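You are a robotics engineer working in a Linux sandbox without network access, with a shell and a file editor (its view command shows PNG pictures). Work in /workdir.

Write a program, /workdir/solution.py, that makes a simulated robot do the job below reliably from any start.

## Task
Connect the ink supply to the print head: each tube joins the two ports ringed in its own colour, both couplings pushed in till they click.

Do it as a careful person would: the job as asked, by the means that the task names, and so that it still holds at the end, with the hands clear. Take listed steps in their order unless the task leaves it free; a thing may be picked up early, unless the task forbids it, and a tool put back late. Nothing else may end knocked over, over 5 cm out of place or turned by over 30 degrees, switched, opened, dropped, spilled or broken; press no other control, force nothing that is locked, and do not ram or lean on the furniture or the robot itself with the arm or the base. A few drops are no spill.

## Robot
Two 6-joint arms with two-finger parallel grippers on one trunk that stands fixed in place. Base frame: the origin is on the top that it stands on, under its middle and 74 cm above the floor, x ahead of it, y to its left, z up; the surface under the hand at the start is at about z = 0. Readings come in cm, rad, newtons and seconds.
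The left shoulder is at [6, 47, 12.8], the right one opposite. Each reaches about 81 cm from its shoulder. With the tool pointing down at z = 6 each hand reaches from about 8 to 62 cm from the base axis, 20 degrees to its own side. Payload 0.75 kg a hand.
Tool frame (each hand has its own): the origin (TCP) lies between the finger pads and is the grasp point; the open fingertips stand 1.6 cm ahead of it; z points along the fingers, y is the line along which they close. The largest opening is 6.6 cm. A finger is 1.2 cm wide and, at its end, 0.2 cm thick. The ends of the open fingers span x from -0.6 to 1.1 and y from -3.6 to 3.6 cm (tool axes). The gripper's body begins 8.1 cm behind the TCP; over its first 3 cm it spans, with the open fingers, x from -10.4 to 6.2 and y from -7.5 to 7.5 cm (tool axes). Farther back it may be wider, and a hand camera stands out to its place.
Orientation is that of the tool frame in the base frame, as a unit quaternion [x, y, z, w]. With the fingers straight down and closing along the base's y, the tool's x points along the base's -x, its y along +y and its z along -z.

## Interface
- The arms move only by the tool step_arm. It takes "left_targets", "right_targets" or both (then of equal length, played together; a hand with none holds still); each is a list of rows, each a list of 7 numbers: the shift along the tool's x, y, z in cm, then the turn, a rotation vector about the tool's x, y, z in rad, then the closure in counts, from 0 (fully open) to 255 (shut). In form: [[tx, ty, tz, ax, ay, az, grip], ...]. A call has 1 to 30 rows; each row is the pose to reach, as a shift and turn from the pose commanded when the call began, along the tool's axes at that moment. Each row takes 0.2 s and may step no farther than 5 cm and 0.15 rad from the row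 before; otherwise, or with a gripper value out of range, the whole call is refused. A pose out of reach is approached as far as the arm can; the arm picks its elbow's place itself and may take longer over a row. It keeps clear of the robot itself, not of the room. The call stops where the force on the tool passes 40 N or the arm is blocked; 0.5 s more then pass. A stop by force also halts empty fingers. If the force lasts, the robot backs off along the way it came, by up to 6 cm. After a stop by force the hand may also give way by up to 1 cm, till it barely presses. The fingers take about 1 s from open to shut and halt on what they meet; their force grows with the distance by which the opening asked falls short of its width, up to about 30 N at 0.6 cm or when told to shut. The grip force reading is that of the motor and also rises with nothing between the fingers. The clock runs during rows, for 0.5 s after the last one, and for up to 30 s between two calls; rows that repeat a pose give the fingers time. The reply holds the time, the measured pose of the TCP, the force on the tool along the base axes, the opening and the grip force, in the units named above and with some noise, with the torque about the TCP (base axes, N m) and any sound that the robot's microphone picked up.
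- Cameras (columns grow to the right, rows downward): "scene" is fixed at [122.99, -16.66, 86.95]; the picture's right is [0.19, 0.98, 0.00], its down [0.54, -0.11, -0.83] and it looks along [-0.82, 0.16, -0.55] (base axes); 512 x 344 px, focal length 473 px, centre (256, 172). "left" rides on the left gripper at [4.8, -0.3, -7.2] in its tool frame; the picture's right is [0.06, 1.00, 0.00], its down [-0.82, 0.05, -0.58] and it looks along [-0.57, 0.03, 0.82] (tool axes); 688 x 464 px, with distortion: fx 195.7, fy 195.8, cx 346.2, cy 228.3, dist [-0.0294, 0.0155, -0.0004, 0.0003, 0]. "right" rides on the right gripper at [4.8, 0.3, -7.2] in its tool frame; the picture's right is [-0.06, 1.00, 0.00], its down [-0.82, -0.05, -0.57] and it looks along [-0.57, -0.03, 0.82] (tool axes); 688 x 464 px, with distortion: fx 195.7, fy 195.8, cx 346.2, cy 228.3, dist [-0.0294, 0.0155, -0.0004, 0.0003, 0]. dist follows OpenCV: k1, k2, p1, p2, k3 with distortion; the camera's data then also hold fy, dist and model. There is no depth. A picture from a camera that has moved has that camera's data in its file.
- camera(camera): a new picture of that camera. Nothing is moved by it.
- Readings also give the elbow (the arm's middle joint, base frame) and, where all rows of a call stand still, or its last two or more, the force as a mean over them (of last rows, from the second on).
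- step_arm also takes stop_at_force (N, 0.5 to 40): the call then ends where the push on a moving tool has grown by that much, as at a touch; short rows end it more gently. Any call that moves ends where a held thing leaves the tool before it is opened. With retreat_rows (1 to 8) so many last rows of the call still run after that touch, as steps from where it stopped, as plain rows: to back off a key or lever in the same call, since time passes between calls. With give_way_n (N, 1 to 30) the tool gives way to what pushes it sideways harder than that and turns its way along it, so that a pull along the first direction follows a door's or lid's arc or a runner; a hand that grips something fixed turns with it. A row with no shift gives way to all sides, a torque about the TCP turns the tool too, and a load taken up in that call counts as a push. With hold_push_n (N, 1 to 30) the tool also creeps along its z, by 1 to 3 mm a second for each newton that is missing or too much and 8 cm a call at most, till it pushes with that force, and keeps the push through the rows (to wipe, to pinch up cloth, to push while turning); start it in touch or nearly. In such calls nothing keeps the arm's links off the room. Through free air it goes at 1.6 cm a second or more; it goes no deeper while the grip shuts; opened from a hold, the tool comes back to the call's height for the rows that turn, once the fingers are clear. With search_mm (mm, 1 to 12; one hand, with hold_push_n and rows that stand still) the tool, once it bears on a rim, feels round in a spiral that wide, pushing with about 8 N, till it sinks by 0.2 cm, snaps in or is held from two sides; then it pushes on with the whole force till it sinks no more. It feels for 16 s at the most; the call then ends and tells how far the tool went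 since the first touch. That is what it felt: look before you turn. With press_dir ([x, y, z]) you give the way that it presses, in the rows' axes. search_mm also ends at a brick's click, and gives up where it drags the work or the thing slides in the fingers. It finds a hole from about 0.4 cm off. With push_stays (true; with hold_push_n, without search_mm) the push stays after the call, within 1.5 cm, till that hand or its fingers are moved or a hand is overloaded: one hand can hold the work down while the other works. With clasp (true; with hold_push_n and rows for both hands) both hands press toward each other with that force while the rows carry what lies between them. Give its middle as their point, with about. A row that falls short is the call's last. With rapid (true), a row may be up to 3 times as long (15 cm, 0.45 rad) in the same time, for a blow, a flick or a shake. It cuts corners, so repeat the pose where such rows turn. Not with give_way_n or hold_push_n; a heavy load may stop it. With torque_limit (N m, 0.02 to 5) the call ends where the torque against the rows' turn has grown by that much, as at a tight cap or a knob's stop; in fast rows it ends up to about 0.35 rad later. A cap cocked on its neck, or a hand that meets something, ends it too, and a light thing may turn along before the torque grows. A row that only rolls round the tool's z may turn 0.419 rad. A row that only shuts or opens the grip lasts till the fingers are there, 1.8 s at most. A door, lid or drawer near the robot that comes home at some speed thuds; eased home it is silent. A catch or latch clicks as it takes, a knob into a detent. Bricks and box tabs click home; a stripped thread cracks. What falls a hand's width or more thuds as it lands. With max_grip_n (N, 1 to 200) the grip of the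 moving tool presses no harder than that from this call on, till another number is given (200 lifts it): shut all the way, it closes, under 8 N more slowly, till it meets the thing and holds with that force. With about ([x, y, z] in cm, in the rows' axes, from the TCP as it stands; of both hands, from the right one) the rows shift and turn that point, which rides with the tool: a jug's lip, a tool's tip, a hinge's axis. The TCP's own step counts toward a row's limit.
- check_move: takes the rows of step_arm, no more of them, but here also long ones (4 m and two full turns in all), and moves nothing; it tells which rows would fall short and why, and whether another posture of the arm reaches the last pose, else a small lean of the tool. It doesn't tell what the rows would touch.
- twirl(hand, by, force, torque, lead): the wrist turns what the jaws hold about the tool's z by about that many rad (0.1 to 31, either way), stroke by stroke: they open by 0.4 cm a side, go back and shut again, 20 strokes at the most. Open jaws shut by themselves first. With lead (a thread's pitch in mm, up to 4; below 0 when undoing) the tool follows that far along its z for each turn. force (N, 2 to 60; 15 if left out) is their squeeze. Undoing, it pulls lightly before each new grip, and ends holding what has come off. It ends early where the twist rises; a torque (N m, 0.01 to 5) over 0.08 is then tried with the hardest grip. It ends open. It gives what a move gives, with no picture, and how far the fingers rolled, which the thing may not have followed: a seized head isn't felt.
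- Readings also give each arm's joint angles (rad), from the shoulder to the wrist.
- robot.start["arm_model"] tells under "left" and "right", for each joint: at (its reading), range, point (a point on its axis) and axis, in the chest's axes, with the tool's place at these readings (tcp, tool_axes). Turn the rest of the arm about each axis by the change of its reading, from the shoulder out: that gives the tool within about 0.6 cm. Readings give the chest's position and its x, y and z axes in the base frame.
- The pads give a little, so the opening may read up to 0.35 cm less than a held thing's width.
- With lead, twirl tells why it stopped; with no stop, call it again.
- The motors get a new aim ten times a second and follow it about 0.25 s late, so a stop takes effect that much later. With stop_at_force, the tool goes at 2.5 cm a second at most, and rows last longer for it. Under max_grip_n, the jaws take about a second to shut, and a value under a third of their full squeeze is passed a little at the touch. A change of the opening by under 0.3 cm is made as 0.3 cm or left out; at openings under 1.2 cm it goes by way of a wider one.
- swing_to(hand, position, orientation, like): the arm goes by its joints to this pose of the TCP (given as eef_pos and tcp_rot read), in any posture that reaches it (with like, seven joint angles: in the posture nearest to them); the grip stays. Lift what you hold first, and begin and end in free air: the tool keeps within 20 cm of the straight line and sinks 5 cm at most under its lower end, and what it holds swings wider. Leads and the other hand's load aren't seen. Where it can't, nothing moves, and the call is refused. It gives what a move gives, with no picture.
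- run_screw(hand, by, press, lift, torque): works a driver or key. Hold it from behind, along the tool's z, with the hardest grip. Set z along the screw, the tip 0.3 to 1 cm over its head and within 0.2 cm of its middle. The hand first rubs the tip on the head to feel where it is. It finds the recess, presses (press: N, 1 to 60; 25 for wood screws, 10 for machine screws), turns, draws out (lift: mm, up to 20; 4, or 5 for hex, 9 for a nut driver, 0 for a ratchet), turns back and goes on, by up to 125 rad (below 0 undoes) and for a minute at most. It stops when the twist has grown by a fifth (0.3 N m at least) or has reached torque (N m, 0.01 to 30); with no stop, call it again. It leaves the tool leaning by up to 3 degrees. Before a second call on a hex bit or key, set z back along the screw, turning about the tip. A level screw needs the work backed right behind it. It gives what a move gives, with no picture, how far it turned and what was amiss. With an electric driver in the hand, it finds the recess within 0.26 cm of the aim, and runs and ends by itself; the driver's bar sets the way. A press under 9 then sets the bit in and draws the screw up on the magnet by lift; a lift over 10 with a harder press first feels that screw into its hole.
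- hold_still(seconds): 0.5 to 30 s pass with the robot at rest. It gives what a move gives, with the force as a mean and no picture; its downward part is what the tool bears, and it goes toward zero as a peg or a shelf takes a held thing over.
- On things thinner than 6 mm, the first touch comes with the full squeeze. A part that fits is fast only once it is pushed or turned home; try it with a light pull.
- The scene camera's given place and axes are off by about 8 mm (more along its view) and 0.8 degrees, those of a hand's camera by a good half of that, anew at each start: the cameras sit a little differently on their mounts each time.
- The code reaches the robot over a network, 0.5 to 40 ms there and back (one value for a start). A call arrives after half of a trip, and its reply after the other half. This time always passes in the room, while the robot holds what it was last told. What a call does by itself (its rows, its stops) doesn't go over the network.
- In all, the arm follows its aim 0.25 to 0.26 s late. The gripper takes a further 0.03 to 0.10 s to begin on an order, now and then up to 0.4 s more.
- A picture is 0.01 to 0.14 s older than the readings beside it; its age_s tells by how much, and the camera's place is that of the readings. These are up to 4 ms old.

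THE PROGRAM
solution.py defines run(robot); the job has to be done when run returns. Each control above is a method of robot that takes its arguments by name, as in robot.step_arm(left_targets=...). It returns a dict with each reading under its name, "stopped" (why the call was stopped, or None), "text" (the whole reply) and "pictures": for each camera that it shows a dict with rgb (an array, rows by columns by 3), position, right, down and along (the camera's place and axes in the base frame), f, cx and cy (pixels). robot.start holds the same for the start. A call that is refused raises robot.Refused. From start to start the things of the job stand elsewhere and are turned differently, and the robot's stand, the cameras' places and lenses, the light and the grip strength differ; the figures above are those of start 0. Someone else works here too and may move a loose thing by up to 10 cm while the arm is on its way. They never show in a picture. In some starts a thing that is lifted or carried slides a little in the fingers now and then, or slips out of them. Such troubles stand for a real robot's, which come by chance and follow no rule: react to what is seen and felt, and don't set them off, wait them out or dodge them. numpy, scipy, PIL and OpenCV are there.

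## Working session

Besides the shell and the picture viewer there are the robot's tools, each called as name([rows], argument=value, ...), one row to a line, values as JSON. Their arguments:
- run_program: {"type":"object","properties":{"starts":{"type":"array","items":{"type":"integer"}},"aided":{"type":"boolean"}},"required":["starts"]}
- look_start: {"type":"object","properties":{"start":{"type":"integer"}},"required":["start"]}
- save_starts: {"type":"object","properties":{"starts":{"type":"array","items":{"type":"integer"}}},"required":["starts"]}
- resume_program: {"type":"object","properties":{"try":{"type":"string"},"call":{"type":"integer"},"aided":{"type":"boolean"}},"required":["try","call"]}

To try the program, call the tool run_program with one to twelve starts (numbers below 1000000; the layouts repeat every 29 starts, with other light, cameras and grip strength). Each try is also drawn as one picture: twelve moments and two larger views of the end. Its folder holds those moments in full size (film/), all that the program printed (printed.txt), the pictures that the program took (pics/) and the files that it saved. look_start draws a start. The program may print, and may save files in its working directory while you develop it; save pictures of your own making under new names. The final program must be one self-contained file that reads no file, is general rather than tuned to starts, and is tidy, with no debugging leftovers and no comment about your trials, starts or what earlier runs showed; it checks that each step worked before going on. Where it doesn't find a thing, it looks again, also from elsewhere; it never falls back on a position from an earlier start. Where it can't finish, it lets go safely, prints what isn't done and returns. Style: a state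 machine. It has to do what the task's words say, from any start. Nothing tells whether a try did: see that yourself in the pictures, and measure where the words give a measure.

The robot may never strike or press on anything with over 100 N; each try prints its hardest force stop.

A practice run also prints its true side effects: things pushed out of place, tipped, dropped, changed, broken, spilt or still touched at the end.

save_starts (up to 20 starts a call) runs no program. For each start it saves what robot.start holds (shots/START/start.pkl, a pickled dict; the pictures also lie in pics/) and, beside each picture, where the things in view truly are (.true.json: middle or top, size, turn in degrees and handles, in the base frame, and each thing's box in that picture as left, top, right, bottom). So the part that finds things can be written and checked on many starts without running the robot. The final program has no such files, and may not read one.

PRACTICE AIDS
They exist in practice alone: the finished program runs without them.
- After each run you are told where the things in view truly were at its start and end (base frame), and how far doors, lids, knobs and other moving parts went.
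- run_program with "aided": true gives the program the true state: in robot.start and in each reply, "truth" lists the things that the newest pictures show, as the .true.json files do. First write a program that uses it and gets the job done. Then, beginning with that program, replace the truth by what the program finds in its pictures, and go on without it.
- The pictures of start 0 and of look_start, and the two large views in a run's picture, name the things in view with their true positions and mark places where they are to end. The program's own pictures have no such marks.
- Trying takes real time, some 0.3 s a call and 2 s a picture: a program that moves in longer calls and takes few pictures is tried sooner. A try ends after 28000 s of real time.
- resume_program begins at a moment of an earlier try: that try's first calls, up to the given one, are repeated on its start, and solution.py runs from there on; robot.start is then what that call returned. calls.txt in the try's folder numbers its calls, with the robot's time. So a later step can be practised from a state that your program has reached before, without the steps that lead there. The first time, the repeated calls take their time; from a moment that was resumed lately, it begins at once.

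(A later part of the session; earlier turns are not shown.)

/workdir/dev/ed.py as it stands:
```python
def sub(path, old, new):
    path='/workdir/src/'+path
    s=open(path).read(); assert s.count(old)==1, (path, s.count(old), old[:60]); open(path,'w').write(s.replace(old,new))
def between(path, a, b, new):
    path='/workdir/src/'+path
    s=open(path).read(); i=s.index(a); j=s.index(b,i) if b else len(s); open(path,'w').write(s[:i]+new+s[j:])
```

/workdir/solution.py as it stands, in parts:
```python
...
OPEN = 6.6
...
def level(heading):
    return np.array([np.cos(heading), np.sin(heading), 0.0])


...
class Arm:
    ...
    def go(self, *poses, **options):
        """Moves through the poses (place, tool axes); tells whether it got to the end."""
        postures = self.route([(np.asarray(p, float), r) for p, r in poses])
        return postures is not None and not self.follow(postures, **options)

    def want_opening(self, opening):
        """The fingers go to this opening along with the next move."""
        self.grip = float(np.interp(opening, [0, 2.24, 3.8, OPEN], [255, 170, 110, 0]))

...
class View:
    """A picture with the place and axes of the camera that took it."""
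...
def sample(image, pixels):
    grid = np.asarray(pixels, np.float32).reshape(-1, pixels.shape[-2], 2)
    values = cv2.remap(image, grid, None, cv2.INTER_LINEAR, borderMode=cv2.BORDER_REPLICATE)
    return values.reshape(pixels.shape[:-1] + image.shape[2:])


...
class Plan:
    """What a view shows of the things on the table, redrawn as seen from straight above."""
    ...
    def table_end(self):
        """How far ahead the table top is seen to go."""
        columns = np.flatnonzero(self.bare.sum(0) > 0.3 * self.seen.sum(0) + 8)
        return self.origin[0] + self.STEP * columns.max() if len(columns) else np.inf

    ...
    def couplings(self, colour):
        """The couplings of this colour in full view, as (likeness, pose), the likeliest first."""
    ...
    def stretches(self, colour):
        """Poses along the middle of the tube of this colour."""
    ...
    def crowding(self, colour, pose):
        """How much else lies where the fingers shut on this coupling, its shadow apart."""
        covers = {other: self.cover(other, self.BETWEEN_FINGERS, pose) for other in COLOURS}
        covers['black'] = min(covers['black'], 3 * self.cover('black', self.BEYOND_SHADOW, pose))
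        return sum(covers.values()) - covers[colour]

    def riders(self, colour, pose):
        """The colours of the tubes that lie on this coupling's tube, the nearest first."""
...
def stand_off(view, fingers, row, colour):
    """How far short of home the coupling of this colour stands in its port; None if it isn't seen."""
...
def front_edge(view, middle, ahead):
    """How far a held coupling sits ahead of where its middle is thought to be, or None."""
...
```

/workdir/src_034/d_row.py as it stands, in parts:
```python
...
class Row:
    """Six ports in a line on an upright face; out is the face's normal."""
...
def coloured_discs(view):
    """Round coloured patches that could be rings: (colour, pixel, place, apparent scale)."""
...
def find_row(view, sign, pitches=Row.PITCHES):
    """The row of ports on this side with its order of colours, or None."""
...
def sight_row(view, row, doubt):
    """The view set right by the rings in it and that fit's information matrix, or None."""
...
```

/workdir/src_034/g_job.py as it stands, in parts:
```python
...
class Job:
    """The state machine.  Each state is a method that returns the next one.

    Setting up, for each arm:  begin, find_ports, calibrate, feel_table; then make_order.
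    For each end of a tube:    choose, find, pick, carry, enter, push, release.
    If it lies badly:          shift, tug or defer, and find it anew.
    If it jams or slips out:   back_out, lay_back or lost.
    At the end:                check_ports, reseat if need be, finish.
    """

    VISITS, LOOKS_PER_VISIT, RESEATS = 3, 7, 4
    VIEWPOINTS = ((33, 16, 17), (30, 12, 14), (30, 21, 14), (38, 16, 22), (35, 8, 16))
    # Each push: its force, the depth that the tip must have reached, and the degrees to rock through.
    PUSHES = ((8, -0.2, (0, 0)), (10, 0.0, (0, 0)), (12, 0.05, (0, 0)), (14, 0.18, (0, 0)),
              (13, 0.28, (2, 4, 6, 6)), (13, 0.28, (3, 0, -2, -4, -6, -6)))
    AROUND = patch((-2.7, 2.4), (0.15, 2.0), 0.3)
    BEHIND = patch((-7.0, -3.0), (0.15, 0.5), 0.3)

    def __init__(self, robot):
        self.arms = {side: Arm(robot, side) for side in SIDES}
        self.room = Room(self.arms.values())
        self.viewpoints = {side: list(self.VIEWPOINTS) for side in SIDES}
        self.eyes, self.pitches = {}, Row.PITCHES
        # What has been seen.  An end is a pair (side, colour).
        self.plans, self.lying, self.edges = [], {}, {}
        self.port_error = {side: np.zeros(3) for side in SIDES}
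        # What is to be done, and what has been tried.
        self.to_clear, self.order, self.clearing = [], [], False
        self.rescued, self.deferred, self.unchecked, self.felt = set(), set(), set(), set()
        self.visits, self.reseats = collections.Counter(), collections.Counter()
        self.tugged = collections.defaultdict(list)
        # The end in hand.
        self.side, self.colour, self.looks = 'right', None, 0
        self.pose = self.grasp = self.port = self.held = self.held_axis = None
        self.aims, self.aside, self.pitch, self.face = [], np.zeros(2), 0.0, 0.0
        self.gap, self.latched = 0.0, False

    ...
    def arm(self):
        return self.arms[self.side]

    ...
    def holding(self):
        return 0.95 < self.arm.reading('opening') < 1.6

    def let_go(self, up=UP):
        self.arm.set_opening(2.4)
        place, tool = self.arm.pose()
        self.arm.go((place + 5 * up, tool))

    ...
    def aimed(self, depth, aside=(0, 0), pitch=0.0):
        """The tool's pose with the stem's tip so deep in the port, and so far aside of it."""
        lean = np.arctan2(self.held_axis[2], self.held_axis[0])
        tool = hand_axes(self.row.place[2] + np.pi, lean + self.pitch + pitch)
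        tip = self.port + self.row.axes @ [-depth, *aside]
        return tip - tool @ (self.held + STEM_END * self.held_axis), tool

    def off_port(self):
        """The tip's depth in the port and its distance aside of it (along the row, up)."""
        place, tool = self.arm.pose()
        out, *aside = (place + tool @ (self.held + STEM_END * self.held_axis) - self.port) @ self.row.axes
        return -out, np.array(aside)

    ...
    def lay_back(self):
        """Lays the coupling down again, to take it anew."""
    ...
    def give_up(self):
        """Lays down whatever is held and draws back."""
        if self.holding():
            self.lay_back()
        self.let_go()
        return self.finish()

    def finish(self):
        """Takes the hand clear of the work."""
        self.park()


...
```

```bash
cd /workdir && sed -n 1340,1706p solution.py
```

```text
    def relax(self):
        self.arm.send([(self.arm.aim + self.arm.ease_off()) / 2, self.arm.ease_off()])

    # ------------------------------------------------------------ states

    def begin(self):
        """The right arm makes room for the left one."""
        self.take_turn('left')
        return self.find_ports

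    def find_ports(self):
        """The arm looks for its row of ports, each time from another place."""
        arm, places = self.arm, self.viewpoints[self.side]
        if not places:
            print(f'The ports on the {self.side} were not found.')
            return self.finish
        self.room.rows.pop(self.side, None)
        arm.offset = np.zeros(6)
        eye = self.eyes[self.side] = Eye(arm)
        self.travel(np.array(places.pop(0)) * [1, arm.sign, 1], hand_axes(np.pi))
        view = eye.look()
        eye.row = find_row(view, arm.sign, self.pitches)
        if not (eye.row and eye.note(view, 1.0)):
            return self.find_ports
        eye.fit()
        self.room.rows[self.side] = eye.row
        return self.calibrate

    def calibrate(self):
        """The arm learns its own errors from views of the rings, which all have to agree."""
        arm, eye, row, views = self.arm, self.eye, self.row, []
        for out, along, z, turn in ((17, -7, 14, 0), (13, 3, 11, -0.7), (10, 8, 9, -0.2), (13, 4, 7, -1.0),
                                    (8, -8, 8, 0), (13, -6, 7, 0.9), (6.5, 6, 7, 0), (18, 6, 19, 0)):
            place = row.middle + row.axes @ [out, along * arm.sign, z - PORT_HEIGHT]
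            if eye.misfit < 2 and self.travel(place, hand_axes(np.pi + turn * arm.sign), height=0):
                views.append(eye.look())
                if eye.note(views[-1], 1.0):
                    eye.fit()
        if len(eye.sightings) < 5 or eye.misfit >= 2:
            self.pitches = [pitch for pitch in Row.PITCHES if pitch != row.pitch]
            return self.find_ports
        eye.find_fingers(views)
        eye.fit()
        return self.feel_table

    def feel_table(self):
        """Notes where the couplings lie, where the table ends and at what reading it is met."""
        arm, heights = self.arm, []
        self.survey()
        self.edges[self.side] = max([plan.table_end() for plan in self.plans], default=np.inf)
        for out in (12, 22):
            wish = np.array([self.row.middle[0] + out, 20 * arm.sign, arm.sign * np.pi / 2])
            poses = wish + np.array(list(itertools.product(np.arange(-3, 3.1, 0.5), range(-12, 21), [0])))
            costs = (self.clutter(patch((-1.2, 1.2), (0.3, 1.5), 0.3), poses)
                     + 0.001 * apart(poses, wish))
            grasp = Grasp(poses[costs.argmin()], 'tube', 0.0)
            arm.want_opening(grasp.opening)
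            if self.travel(*grasp.above(3), height=5):
                heights.append(self.touch_down(grasp))
                arm.go(grasp.above(5))
        arm.floor = min(np.mean(heights), min(heights) + 0.1) if heights else 0.0
        if self.other_side in self.room.rows:
            return self.make_order
        self.take_turn(self.other_side)
        self.pitches = Row.PITCHES
        return self.find_ports

    def make_order(self):
        """The tube nearest to the boxes goes first; before that, ill-placed ends are moved."""
        def out(end):
            pose = self.lying.get(end)
            return 15 if pose is None else pose[0] - self.room.rows[end[0]].middle[0]

        self.order = sorted(COLOURS, key=lambda colour: sum(out((side, colour)) for side in SIDES))
        middle = np.mean([row.middle[1] for row in self.room.rows.values()])
        self.to_clear = sorted((end for end in itertools.product(SIDES, COLOURS) if end not in self.lying
                                or out(end) < 12 or abs(self.lying[end][1] - middle) < 19),
                               key=lambda end: (end[0] != self.side, -out(end)))
        return self.choose

    def choose(self):
        """Chooses the next end; one that may fall off the table is moved before all else."""
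        for end in sorted(set(self.lying) - self.room.home - self.rescued):
            if self.on_brink(end):
                self.rescued.add(end)
                self.to_clear.insert(0, end)
        self.clearing = bool(self.to_clear)
        if self.clearing:
            side, self.colour = self.to_clear.pop(0)
        else:
            ends = [end for end in itertools.product(SIDES, COLOURS)
                    if end not in self.room.home and self.visits[end] < self.VISITS]
            if not ends:
                return self.check_ports
            side, self.colour = min(ends, key=self.rank)
            self.visits[side, self.colour] += 1
        self.take_turn(side)
        self.looks = 0
        return self.find

    def find(self):
        """Looks for the coupling and decides how to get at it."""
        self.looks += 1
        if self.looks > self.LOOKS_PER_VISIT:
            return self.choose
        self.plans, self.felt = [], set()
        for across in (24, 11, 36):
            self.pose = self.survey(across).get(self.end)
            if self.pose is not None:
                break
        else:
            return self.tug
        if not self.workable(self.pose, 1.0):
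            return self.shift
        if self.clearing:
            ill_placed = self.in_the_way(self.pose) or self.on_brink(self.end)
            return self.shift if ill_placed and self.looks < 3 else self.choose
        return self.pick

    def shift(self):
        """Takes the coupling by its upper half, clear of other tubes, and moves it to a free spot."""
        self.grasp = self.upright_grasp(self.pose, 'shallow')
        if self.grasp is None or self.looks % 3 == 0:
            return self.tug
        if not self.hover(self.near_couplings):
            return self.find if self.looks % 2 else self.tug
        beside_coupling = self.plans[0].crowding(self.colour, self.pose) > 0.38
        if beside_coupling and self.looks % 3 == 1:
            return self.tug
        if self.looks < 5 and self.overhung(self.AROUND, self.pose):
            return self.tug
        spot = self.free_spot(self.grasp, 1.5 * self.looks)
        if spot is None:
            return self.tug
        self.move_aside(spot, 1.12, 2.0)
        return self.find

    def tug(self):
        """Draws a coupling that is hidden or out of reach into the open by its tube."""
        goal, tried = self.lying.get(self.end, self.row.port(self.colour))[:2], self.tugged[self.end]
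        if len(tried) > 1 and len(self.plans) < 4:
            self.survey(11)
        poses = np.vstack([np.zeros((0, 3))] + [plan.stretches(self.colour) for plan in self.plans])
        poses = poses[apart(poses, goal) > 3.8]
        behind = apart(poses, goal)
        if not len(poses):
            return self.find
        toward = goal - poses[:, :2] + [0, 3 * self.arm.sign]
        poses[:, 2] += np.pi * (np.cos(poses[:, 2] - np.arctan2(toward[:, 1], toward[:, 0])) < 0)
        costs = (np.interp(behind, [3.5, 12, 40], [0, 8.5, 13]) + 80 * self.clutter(self.AROUND * 0.6, poses)
                 + 2 * (self.row.middle[0] + 4 - poses[:, 0]).clip(0)
                 + 0.3 * (-self.arm.sign * poses[:, 1]).clip(0) + 3 * self.room.under_tubes(poses, self.side))
        for spot in tried:
            costs += np.interp(apart(poses, spot), [1.3, 2, 6], [6, 3, 0])
        for _ in range(40):
            i = costs.argmin()
            self.grasp = self.upright_grasp(poses[i], 'tube', 0.9 * min(behind[i], 10))
            if self.grasp:
                break
            costs[apart(poses, poses[i]) < 0.9] = np.inf
        else:
            return self.find
        tried.append(poses[i, :2])
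        if not self.hover(self.near_stretches) or self.overhung(self.AROUND * 0.7, self.grasp.pose):
            return self.find
        far_off = behind[i] > 12 and self.pose is not None
        spot = self.farther_spot(self.grasp) if far_off else self.free_spot(self.grasp, 5.0)
        if spot is not None:
            self.move_aside(spot, 0.05, 0.45)
        return self.find

    def pick(self):
        """Takes the coupling deep between the fingers and notes how it sits there."""
        self.grasp = Grasp(self.pose)
        if not self.hover(self.near_couplings):
            return self.find if self.looks % 2 else self.tug
        if self.end not in self.deferred and self.loose_riders():
            return self.defer
        choosy = self.looks < 5
        if choosy and self.overhung(self.AROUND, self.pose):
            return self.tug
        if choosy and self.plans[0].crowding(self.colour, self.pose) > 0.04:
            return self.shift
        width, height = self.take(self.grasp)
        if not 1.0 < width < 1.6 or (choosy and (width > 1.36 or height > 0.18)):
            self.let_go()
            return self.shift if width > 1.0 or self.looks % 2 == 0 else self.find
        place, tool = self.arm.pose()
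        ahead = level(np.arctan2(tool[1, 0], tool[0, 0]))
        middle = place + ahead * ((np.r_[self.pose[:2], 0] - place) @ ahead)
        # The camera and the fingertips differ on where the table is; take the middle way.
        middle[2] = BODY_RADIUS + 0.05 + 0.5 * min(place[2] - self.grasp.place[2], self.arm.floor)
        middle += ahead * (front_edge(self.eye.look(), middle, ahead) or 0)
        self.held = tool.T @ (middle - place) * [1, 0, 1]
        self.held_axis = tool.T @ ahead * [1, 0, 1]
        self.lift()
        return self.carry

    def defer(self):
        """Lets the tube that lies on this one go first, so that it is not dragged along."""
        rider = self.loose_riders()[0]
        self.order.sort(key=lambda colour: colour != rider)
        self.deferred.add(self.end)
        self.visits[self.end] -= 1
        return self.choose

    def carry(self):
        """Brings the coupling before its port and aims anew from there."""
        self.port = self.row.port(self.colour) + self.port_error[self.side]
        self.pitch, self.latched, self.arm.clicked = 0.0, False, False
        arrived = self.holding() and self.travel(*self.aimed(-3.2, (0, 1.2)), height=8)
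        if not self.holding():
            return self.lost
        if not arrived:
            return self.lay_back
        self.arm.go(self.aimed(-1.6))
        self.sight_port()
        self.aims = [(0, 0), (0, 0.45), (0, -0.45), (0, 0.9)]
        return self.enter

    def enter(self):
        """Feels for the hole with the stem's tip, at the next place that is to be tried."""
        if not self.aims:
            return self.lay_back
        self.aside = np.array(self.aims.pop(0))
        arm = self.arm
        if self.off_port()[0] > -1.0:
            arm.go(self.aimed(-1.3, self.aside))
        for depth in (-0.7, -0.45, -0.25):
            arm.go(self.aimed(depth, self.aside))
            if depth > -0.5 and np.abs(self.off_port()[1] - self.aside).max() < 0.06:
                break
        arm.go(self.aimed(0.0, self.aside), free=False)
        for radius in (0, 0.15, 0.3):
            if radius:
                self.feel_round(radius)
            self.shove(6)
            if not self.holding():
                return self.lost
            self.face = np.clip(self.off_port()[0], -0.2, self.face)
            if arm.clicked or self.depth() > 0.15:
                return self.push
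        # The depth is too unsure to tell the face from the hole's mouth; a firmer push does.
        return self.push if self.depth() > 0.05 else self.enter

    def push(self):
        """Pushes along the port's axis, rocking about the tip if need be, till it clicks."""
        for force, least_depth, rocks in self.PUSHES:
            if (self.arm.clicked or self.arm.reply['stopped'] or not self.holding()
                    or not least_depth < self.depth() < 1.3):
                break
            self.shove(force, rocks)
            if self.latched and force > 12:
                return self.release
        if self.arm.clicked:
            return self.release
        return self.enter if self.depth() < 0.18 and self.aims else self.back_out

    def back_out(self):
        """After a jam, draws the stem out and, once in each grip, sets it at another slant."""
        # The hand can only get deeper than the port allows if the coupling gives way in the fingers.
        gave_way = self.depth() > 1.05
        self.relax()
        self.arm.go(self.aimed(-1.6, self.aside), free=False)
        if not self.holding():
            return self.lost
        if gave_way or self.pitch:
            return self.lay_back
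        self.sight_port()
        self.pitch, self.latched = np.copysign(0.12, self.aside[1]), False
        self.aims = [self.aside] + [aim for aim in ((0, 0), (0, 0.3), (0, -0.3)) if aim != tuple(self.aside)]
        return self.enter

    def release(self):
        """Lets go of a coupling that is home."""
        arm = self.arm
        self.relax()
        if self.end not in self.felt:
            depth, aside = self.off_port()
            error = np.clip([LATCHED_DEPTH - depth, *aside], -0.15, 0.15)
            self.port_error[self.side] += 0.4 * self.row.axes @ error
        self.room.home.add(self.end)
        self.visits[self.other_side, self.colour] = 0
        self.unchecked = set(SIDES)
        arm.set_opening(2.3)
        place, tool = arm.pose()
        arm.go((place + 1.5 * UP + 0.5 * self.row.out, tool), (place + 6 * UP + 3 * self.row.out, tool))
        return self.choose

    def lay_back(self):
        """Lays the coupling down again, to take it anew."""
        if self.off_port()[0] > -3:
            self.arm.go(self.aimed(-3.2, (0, 1.2)))
        spot = self.free_spot(self.grasp, 3.0) or self.grasp
        self.travel(*spot.above(5), height=8)
        self.put_down(spot)
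        return self.find

    def lost(self):
        """The coupling has left the fingers."""
        self.lying[self.end] = np.r_[self.arm.pose()[0][:2], 0]
        self.relax()
        self.let_go(UP + 0.4 * self.row.out)
        return self.find

    def check_ports(self):
        """Looks along a row to see that every coupling still sits all the way in its port."""
        if not self.unchecked:
            return self.finish
        self.take_turn(self.side if self.side in self.unchecked else min(self.unchecked))
        self.arm.want_opening(OPEN)
        # A coupling that lies below its port can pass for one in it, but not from two places.
        gaps = {colour: [] for side, colour in self.room.home if side == self.side}
        for along in (4, -4, 9, -9):
            place = self.row.middle + self.row.axes @ [8.5, along * self.arm.sign, 8]
            if not gaps or not self.travel(place, hand_axes(np.pi)):
                continue
            sighting = sight_row(self.eye.look(), self.row, 0.15)
            for colour in list(gaps) if sighting else ():
                gap = stand_off(sighting[0], self.eye.fingers, self.row, colour)
                gaps[colour] += [] if gap is None else [gap]
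                if len(gaps[colour]) > 1 and np.median(gaps[colour]) < 0.12:
                    del gaps[colour]
        for colour, seen in gaps.items():
            self.colour, self.gap = colour, np.median(seen) if len(seen) > 1 else 0.2
            if len(seen) > 1 or self.end not in self.felt:
                if self.reseats[self.end] < self.RESEATS:
                    return self.reseat
                self.room.home.remove(self.end)
                self.visits[self.end] = self.VISITS
        self.unchecked.remove(self.side)
        return self.check_ports

    def reseat(self):
        """Feels for a coupling that was not seen to be home, to push it in again."""
        arm, depth = self.arm, LATCHED_DEPTH - self.gap
        self.reseats[self.end] += 1
        self.grasp = Grasp([self.row.middle[0] + 15, 26 * arm.sign, arm.sign * np.pi / 2])
        self.held = self.grasp.tool.T @ (np.r_[self.grasp.pose[:2], BODY_RADIUS] - self.grasp.place)
        self.held_axis = self.grasp.tool.T @ level(self.grasp.pose[2])
        self.port = self.row.port(self.colour) + self.port_error[self.side]
        self.aside, self.pitch, self.face, self.looks = np.zeros(2), 0.0, 0.0, 0
        self.aims, self.latched, arm.clicked = [], self.gap < LATCH_PLAY, False
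        arm.want_opening(2.3)
        if not self.travel(*self.aimed(depth, (0, 4))):
            return self.check_ports
        arm.go(self.aimed(depth, (0, 1)), self.aimed(depth))
        self.room.home.remove(self.end)
        self.visits[self.end] = min(self.visits[self.end], self.VISITS - 1)
        self.felt.add(self.end)
        self.shut(arm.ease_off())
        return self.push if self.holding() else self.lost

    def give_up(self):
        """Lays down whatever is held and draws back."""
        if self.holding():
            self.lay_back()
        self.let_go()
        return self.finish()

    def finish(self):
        """Takes the hand clear of the work."""
        self.park()


def run(robot):
    Job(robot).run()
```

```bash
cd /workdir && cat dev/ed.py && cat build.sh && grep -n "fitEllipse" -B4 -A4 src/*.py && grep -n "def run" -A16 src/g_job.py | head -40 && grep -n "def give_up" -A14 src/g_job.py && grep -n "def lay_back" -A12 src/g_job.py && grep -n "def find(self)" -A10 src/g_job.py && grep -n "def find_ports" -A14 src/g_job.py; ls runs/034_start7006/pics; nproc
```

```text
def sub(path, old, new):
    path='/workdir/src/'+path
    s=open(path).read(); assert s.count(old)==1, (path, s.count(old), old[:60]); open(path,'w').write(s.replace(old,new))
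def between(path, a, b, new):
    path='/workdir/src/'+path
    s=open(path).read(); i=s.index(a); j=s.index(b,i) if b else len(s); open(path,'w').write(s[:i]+new+s[j:])
#!/bin/bash
# build.sh dev [limit] | final
cd /workdir
if [ "$1" = final ]; then cat src/*.py | grep -v '#dbg$' > solution.py
else cat src/*.py $3 dev/hook.py | sed "s/^LIMIT=.*/LIMIT=${2:-1500}/" > solution.py; fi
python3 -m py_compile solution.py && wc -l solution.py
src/d_row.py-46-        mask = (scores[colour] > 0.35).astype(np.uint8)
src/d_row.py-47-        for contour in cv2.findContours(mask, cv2.RETR_EXTERNAL, cv2.CHAIN_APPROX_NONE)[0]:
src/d_row.py-48-            if cv2.contourArea(contour) < 60:
src/d_row.py-49-                continue
src/d_row.py:50:            pixel, sizes, _ = cv2.fitEllipse(contour)
src/d_row.py-51-            if abs(cv2.contourArea(contour) / (np.pi * sizes[0] * sizes[1] / 4) - 1) > 0.08:
src/d_row.py-52-                continue
src/d_row.py-53-            place = view.on_plane(np.array(pixel), UP * PORT_HEIGHT, UP)
src/d_row.py-54-            rim = view.on_plane(contour[:, 0].astype(float), place, level(0))
42:    def run(self):
43-        state = self.begin
44-        while state:
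45-            dbg('STATE', state.__name__, self.side, self.colour)  #dbg
46-            try:
47-                state = state()
48-            except self.arm.robot.Refused as refusal:
49-                print(f'A move was refused: {refusal}')
50-                state = self.give_up if state != self.give_up else None
51-        for side, colour in itertools.product(SIDES, COLOURS):
52-            if (side, colour) not in self.room.home:
53-                print(f'Not done: the {colour} tube is not connected on the {side}.')
54-
55-    # ------------------------------------------------------------ the arm at work
56-
57-    @property
58-    def arm(self):
--
797:def run(robot):
798-    Job(robot).run()
785:    def give_up(self):
786-        """Lays down whatever is held and draws back."""
787-        if self.holding():
788-            self.lay_back()
789-        self.let_go()
790-        return self.finish()
791-
792-    def finish(self):
793-        """Takes the hand clear of the work."""
794-        self.park()
795-
796-
797-def run(robot):
798-    Job(robot).run()
720:    def lay_back(self):
721-        """Lays the coupling down again, to take it anew."""
722-        if self.off_port()[0] > -3:
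723-            self.arm.go(self.aimed(-3.2, (0, 1.2)))
724-        spot = self.free_spot(self.grasp, 3.0) or self.grasp
725-        self.travel(*spot.above(5), height=8)
726-        self.put_down(spot)
727-        return self.find
728-
729-    def lost(self):
730-        """The coupling has left the fingers."""
731-        self.lying[self.end] = np.r_[self.arm.pose()[0][:2], 0]
732-        self.relax()
523:    def find(self):
524-        """Looks for the coupling and decides how to get at it."""
525-        self.looks += 1
526-        if self.looks > self.LOOKS_PER_VISIT:
527-            return self.choose
528-        self.plans, self.felt = [], set()
529-        for across in (24, 11, 36):
530-            self.pose = self.survey(across).get(self.end)
531-            if self.pose is not None:
532-                break
533-        else:
429:    def find_ports(self):
430-        """The arm looks for its row of ports, each time from another place."""
431-        arm, places = self.arm, self.viewpoints[self.side]
432-        if not places:
433-            print(f'The ports on the {self.side} were not found.')
434-            return self.finish
435-        self.room.rows.pop(self.side, None)
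436-        arm.offset = np.zeros(6)
437-        eye = self.eyes[self.side] = Eye(arm)
438-        self.travel(np.array(places.pop(0)) * [1, arm.sign, 1], hand_axes(np.pi))
439-        view = eye.look()
440-        eye.row = find_row(view, arm.sign, self.pitches)
441-        if not (eye.row and eye.note(view, 1.0)):
442-            return self.find_ports
443-        eye.fit()
000_left.json
000_left.png
000_right.json
000_right.png
000_scene.json
000_scene.png
003_left.json
003_left.png
006_left.json
006_left.png
2
```

```bash
cd /workdir && cat dev/hook.py; ls runs/034_start7000/pics | head -5; ls runs/034_start7000/pics | wc -l; cat runs/034_start7000/pics/$(ls runs/034_start7000/pics | grep json | sed -n 5p)
```

```text
# ---- dev hook
import pickle as _pk, time as _t
np.set_printoptions(precision=2, suppress=True, linewidth=220)
class _Stop(BaseException): pass
LIMIT=1500
LOG=[]; NOTE=[]
def trace(arm):
    r=arm.reply
    LOG.append(dict(k='step',side=arm.side,q=arm.q.copy(),aim=arm.aim.copy(),read={k:v for k,v in r.items() if k not in('pictures','truth','text')},text=[l for l in r['text'].split('\n') if not l.startswith(('left','right','time','chest'))]))
def dbg(*a):
    NOTE.append('[%d %.0f] '%(_P.n,_P.t)+' '.join(('%.2f'%x if isinstance(x,(float,np.floating)) else str(x)) for x in a))
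def truth_of(col,near,T=None):
    T=T or _P.truth
    if not T: return ''
    k=[np.array(k) for t in T if t['name']==col+' ink tube' for k in t['corners']]
    if not k: return ''
    k=min(k,key=lambda k:np.linalg.norm(k-near))
    c=[t for t in T if t['name']==col+' coupling' and np.linalg.norm(np.array(t['centre'])-k)<3]
    return 'T %s %s %s'%(c[0]['centre'] if c else '',c[0]['tilt'] if c else '',k)
def truth_now(job): return truth_of(job.colour,job.port)
class _P:
    n=0;t=0;truth=None
    def __init__(s,r): s.r=r; s.start=r.start; s.Refused=r.Refused; s.last=r.start
    def __getattr__(s,name):
        def f(**kw):
            _P.n+=1
            if _P.t>LIMIT: raise _Stop()
            o=getattr(s.r,name)(**kw)
            if name=='camera':
                p=o['pictures'][kw['camera']]
                _P.truth=o.get('truth')
                LOG.append(dict(k='pic',n=_P.n,side=kw['camera'],pic={k:v for k,v in p.items() if k!='rgb'},truth=o.get('truth'),read={k:v for k,v in s.last.items() if k not in('pictures','truth','text')}))
            elif 'time' in o: s.last=o;_P.t=o['time'];_P.truth=o.get('truth') or _P.truth
            return o
        return f
_run=run
def run(robot):
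    t0=_t.time();c0=_t.process_time()
    try: _run(_P(robot))
    except _Stop: pass
    finally:
        _pk.dump(dict(log=LOG,start={k:v for k,v in robot.start.items() if k!='pictures'}),open('log.pkl','wb'))
        open('notes.txt','w').write('\n'.join(NOTE)+'\n')
        print('calls',_P.n,'sim',_P.t,'real %.0f cpu %.0f'%(_t.time()-t0,_t.process_time()-c0))
000_left.json
000_left.png
000_right.json
000_right.png
000_scene.json
232
{"position": [32.94, 6.02, 20.47], "right": [-0.0737, 0.9948, 0.0712], "down": [0.9969, 0.0715, 0.0325], "along": [0.0273, 0.0733, -0.9969], "f": 195.7, "cx": 346.2, "cy": 228.3, "fy": 195.8, "dist": [-0.0294, 0.0155, -0.0004, 0.0003, 0], "model": "radial", "age_s": 0.103}
```

```bash
cd /workdir && python3 - <<'E'
import sys; sys.path.insert(0,'dev')
from ed import *
sub('d_row.py','''            if cv2.contourArea(contour) < 60:
                continue
            pixel, sizes, _ = cv2.fitEllipse(contour)
            if abs(cv2.contourArea(contour) / (np.pi * sizes[0] * sizes[1] / 4) - 1) > 0.08:
                continue
''','''            area = cv2.contourArea(contour)
            if area < 60:
                continue
            pixel, sizes, _ = cv2.fitEllipse(contour)
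            ellipse = np.pi * sizes[0] * sizes[1] / 4
            if not 0.92 * ellipse < area < 1.08 * ellipse:
                continue
''')
sub('g_job.py','''            except self.arm.robot.Refused as refusal:
                print(f'A move was refused: {refusal}')
                state = self.give_up if state != self.give_up else None
''','''            except (self.arm.robot.Refused, ArithmeticError, ValueError, cv2.error) as fault:
                print(f'The step {state.__name__} failed: {fault}')
                self.faults += 1
                state = self.recover if self.faults <= self.FAULTS else None
''')
between('g_job.py','    def give_up(self):','    def finish(self):','''    def recover(self):
        """After a refused move or a fit that failed: empties the hand, then goes on or gives up."""
        if self.holding():
            self.lay_back()
        else:
            self.let_go()
        if self.faults == self.FAULTS:
            return self.finish
        return self.choose if self.order else self.find_ports

''')
sub('g_job.py','''        if self.off_port()[0] > -3:
            self.arm.go(self.aimed(-3.2, (0, 1.2)))
        spot =''','''        if self.port is not None and self.off_port()[0] > -3:
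            self.arm.go(self.aimed(-3.2, (0, 1.2)))
        spot =''')
sub('g_job.py','''        self.plans, self.felt = [], set()
''','''        self.plans, self.felt, self.port = [], set(), None
''')
sub('g_job.py','''        arm.offset = np.zeros(6)
        eye = self.eyes''','''        arm.offset = np.zeros(6)
        arm.want_opening(OPEN)
        eye = self.eyes''')
sub('g_job.py','''    VISITS, LOOKS_PER_VISIT, RESEATS = 3, 7, 4
''','''    VISITS, LOOKS_PER_VISIT, RESEATS, FAULTS = 3, 7, 4, 8
''')
sub('g_job.py','''        self.tugged = collections.defaultdict(list)
''','''        self.tugged, self.faults = collections.defaultdict(list), 0
''')
sub('g_job.py','''    At the end:                check_ports''','''    If a step fails outright:  recover.
    At the end:                check_ports''')
E
./build.sh final && cp solution.py /tmp/new_sol.py && cp final_034.py /tmp/old_sol.py
cat > dev/fuzz.py <<'E'
import sys, glob, json, random, warnings, traceback, collections, time
sys.path.insert(0,'/tmp')
import numpy as np, cv2
cv2.setNumThreads(1)
import new_sol as S, old_sol as O
def load(p):
    d=json.load(open(p[:-3]+'json')); d['rgb']=cv2.imread(p)[...,::-1].copy(); return d
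if sys.argv[1]=='one':
    d=load('/workdir/runs/034_start7006/pics/006_left.png')
    for M in (O,S):
        try: print(M.__name__,[(c,p.round(1)) for c,p,_,_ in M.coloured_discs(M.View(d))])
        except Exception as e: print(M.__name__,repr(e))
    sys.exit()
class R:
    def hides(s,p,e): return np.zeros(p.shape[:-1],bool)
files=[f for f in glob.glob('/workdir/runs/03[0-4]_*/pics/*.png') if 'scene' not in f]
random.seed(int(sys.argv[1])); random.shuffle(files); rng=np.random.default_rng(int(sys.argv[1]))
bad=collections.Counter(); t0=time.time(); n=0; differ=0
for f in files:
    if time.time()-t0>float(sys.argv[2]): break
    n+=1; d=load(f)
    d['rgb']=np.clip(d['rgb']*rng.uniform(0.6,1.4)*rng.uniform(0.9,1.1,3)+rng.normal(0,rng.uniform(0,6),d['rgb'].shape),0,255).astype(np.uint8)
    v=S.View(d); sign=1 if 'left' in f else -1
    row=S.Row([16,15*sign,0],3.8,['pink','black','white','blue','green','yellow'])
    def plan():
        p=S.Plan(v,None,R()); p.table_end()
        for c in random.sample(S.COLOURS,2):
            for _,pose in p.couplings(c): p.crowding(c,pose); p.riders(c,pose)
            p.stretches(c)
    def found():
        r=S.find_row(v,sign)
        if r: S.sight_row(v,r,1.0)
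    for name,fn in (('find',found),('sight',lambda:(S.sight_row(v,row,1.0),S.sight_row(v,row,0.15))),('plan',plan),
                    ('stand',lambda:[S.stand_off(v,np.zeros(v.image.shape[:2],bool),row,c) for c in S.COLOURS]),
                    ('front',lambda:S.front_edge(v,v.place-[0,0,9],S.level(3)))):
        with warnings.catch_warnings(record=True) as w:
            warnings.simplefilter('always')
            try: fn()
            except Exception as e:
                tb=traceback.extract_tb(e.__traceback__); k=(name,repr(e)[:80],[t.lineno for t in tb if 'new_sol' in t.filename][-1])
                if not bad[k]: print(f,k,d['position'])
                bad[k]+=1
            for x in w: bad[('warn',name,str(x.message)[:50],x.lineno)]+=1
print(n,'pictures'); [print(k,c) for k,c in bad.items()]
E
python3 dev/fuzz.py one; export OMP_NUM_THREADS=1; (python3 dev/fuzz.py 1 500 > /tmp/f1.txt 2>&1 &  python3 dev/fuzz.py 2 500 > /tmp/f2.txt 2>&1; wait); cat /tmp/f1.txt /tmp/f2.txt
```

```text
1714 solution.py
old_sol ZeroDivisionError('float division by zero')
new_sol [('blue', array([441. ,  55.1])), ('pink', array([324. ,  45.8])), ('yellow', array([516.6,  60.2])), ('yellow', array([93.9, 18.5])), ('green', array([478.8,  58. ])), ('green', array([206.9,  35.4]))]
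4200 pictures
4219 pictures
```

```bash
cd /workdir && cat > dev/inject.py <<'E'


def _faulty(fn, when):
    count = [0]
    def g(*a, **k):
        count[0] += 1
        if count[0] in when:
            raise ValueError('injected %s %d' % (fn.__name__, count[0]))
        return fn(*a, **k)
    return g
coloured_discs = _faulty(coloured_discs, {5})
front_edge = _faulty(front_edge, {1, 5})
Plan.riders = _faulty(Plan.riders, {6})
stand_off = _faulty(stand_off, {2})
E
./build.sh dev 1500 dev/inject.py
```

```text
1802 solution.py
```

run_program(starts=[7006])

```text
start 7006: the program ran to its end; ended at 890 s after 667 calls; force stops 0; side effects: none; picture: runs/035_start7006/film.png
truly, at the start (base frame, cm): yellow ink tube middle [40.9, 4.4, 0.3]; yellow coupling middle [43.7, -21.8, 0.7], turned -174.0 degrees; yellow coupling middle [38.1, 30.5, 0.7], turned 6.0 degrees; black ink tube middle [36.0, -5.4, 0.3]; black coupling middle [34.8, -31.7, 0.7], turned 176.0 degrees; black coupling middle [37.3, 20.8, 0.7], turned -3.0 degrees; green ink tube middle [34.4, 2.1, 0.3]; green coupling middle [34.1, -24.2, 0.7], turned 178.0 degrees; green coupling middle [34.7, 28.4, 0.7], turned 0.0 degrees; pink ink tube middle [23.4, -9.4, 0.3]; pink coupling middle [24.5, -35.7, 0.7], turned 0.0 degrees; pink coupling middle [22.4, 16.9, 0.7], turned -178.0 degrees; white ink tube middle [18.1, 8.9, 0.3]; white coupling middle [20.4, -17.3, 0.7], turned -162.0 degrees; white coupling middle [15.7, 35.0, 0.7], turned 5.0 degrees; blue ink tube middle [26.6, 0.6, 0.4]
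truly, at the end (base frame, cm): yellow ink tube middle [26.5, 5.0, 2.8]; yellow coupling middle [17.2, -14.3, 4.0], turned 97.0 degrees; yellow coupling middle [17.2, 24.5, 4.0], turned 89.0 degrees; black ink tube middle [27.2, -9.2, 2.5]; black coupling middle [17.2, -27.8, 4.0], turned 97.0 degrees; black coupling middle [17.2, 9.3, 4.0], turned 77.0 degrees; green ink tube middle [29.5, 7.4, 1.7]; green coupling middle [17.2, -5.3, 4.0], turned -92.0 degrees; green coupling middle [17.2, 20.7, 4.0], turned -84.0 degrees; pink ink tube middle [29.7, -6.8, 1.6]; pink coupling middle [17.2, -18.8, 4.0], turned -91.0 degrees; pink coupling middle [17.2, 5.5, 4.0], turned -81.0 degrees; white ink tube middle [29.6, 2.3, 1.7]; white coupling middle [17.2, -9.8, 4.0], turned -92.0 degrees; white coupling middle [17.2, 13.1, 4.0], turned 92.0 degrees; blue ink tube middle [25.3, -3.2, 1.7]
The step calibrate failed: injected coloured_discs 5
The step pick failed: injected front_edge 1
The step carry failed: injected front_edge 5
The step defer failed: injected riders 6
The step check_ports failed: injected stand_off 2
calls 667 sim 889.9 real 1528 cpu 18
```

```bash
cd /workdir && ./build.sh final && grep -c "dbg\|inject\|_faulty" solution.py; awk 'length>110' solution.py | wc -l; cp solution.py final_036.py; rm -rf src_036; cp -r src src_036
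```

```text
1714 solution.py
0
0
```

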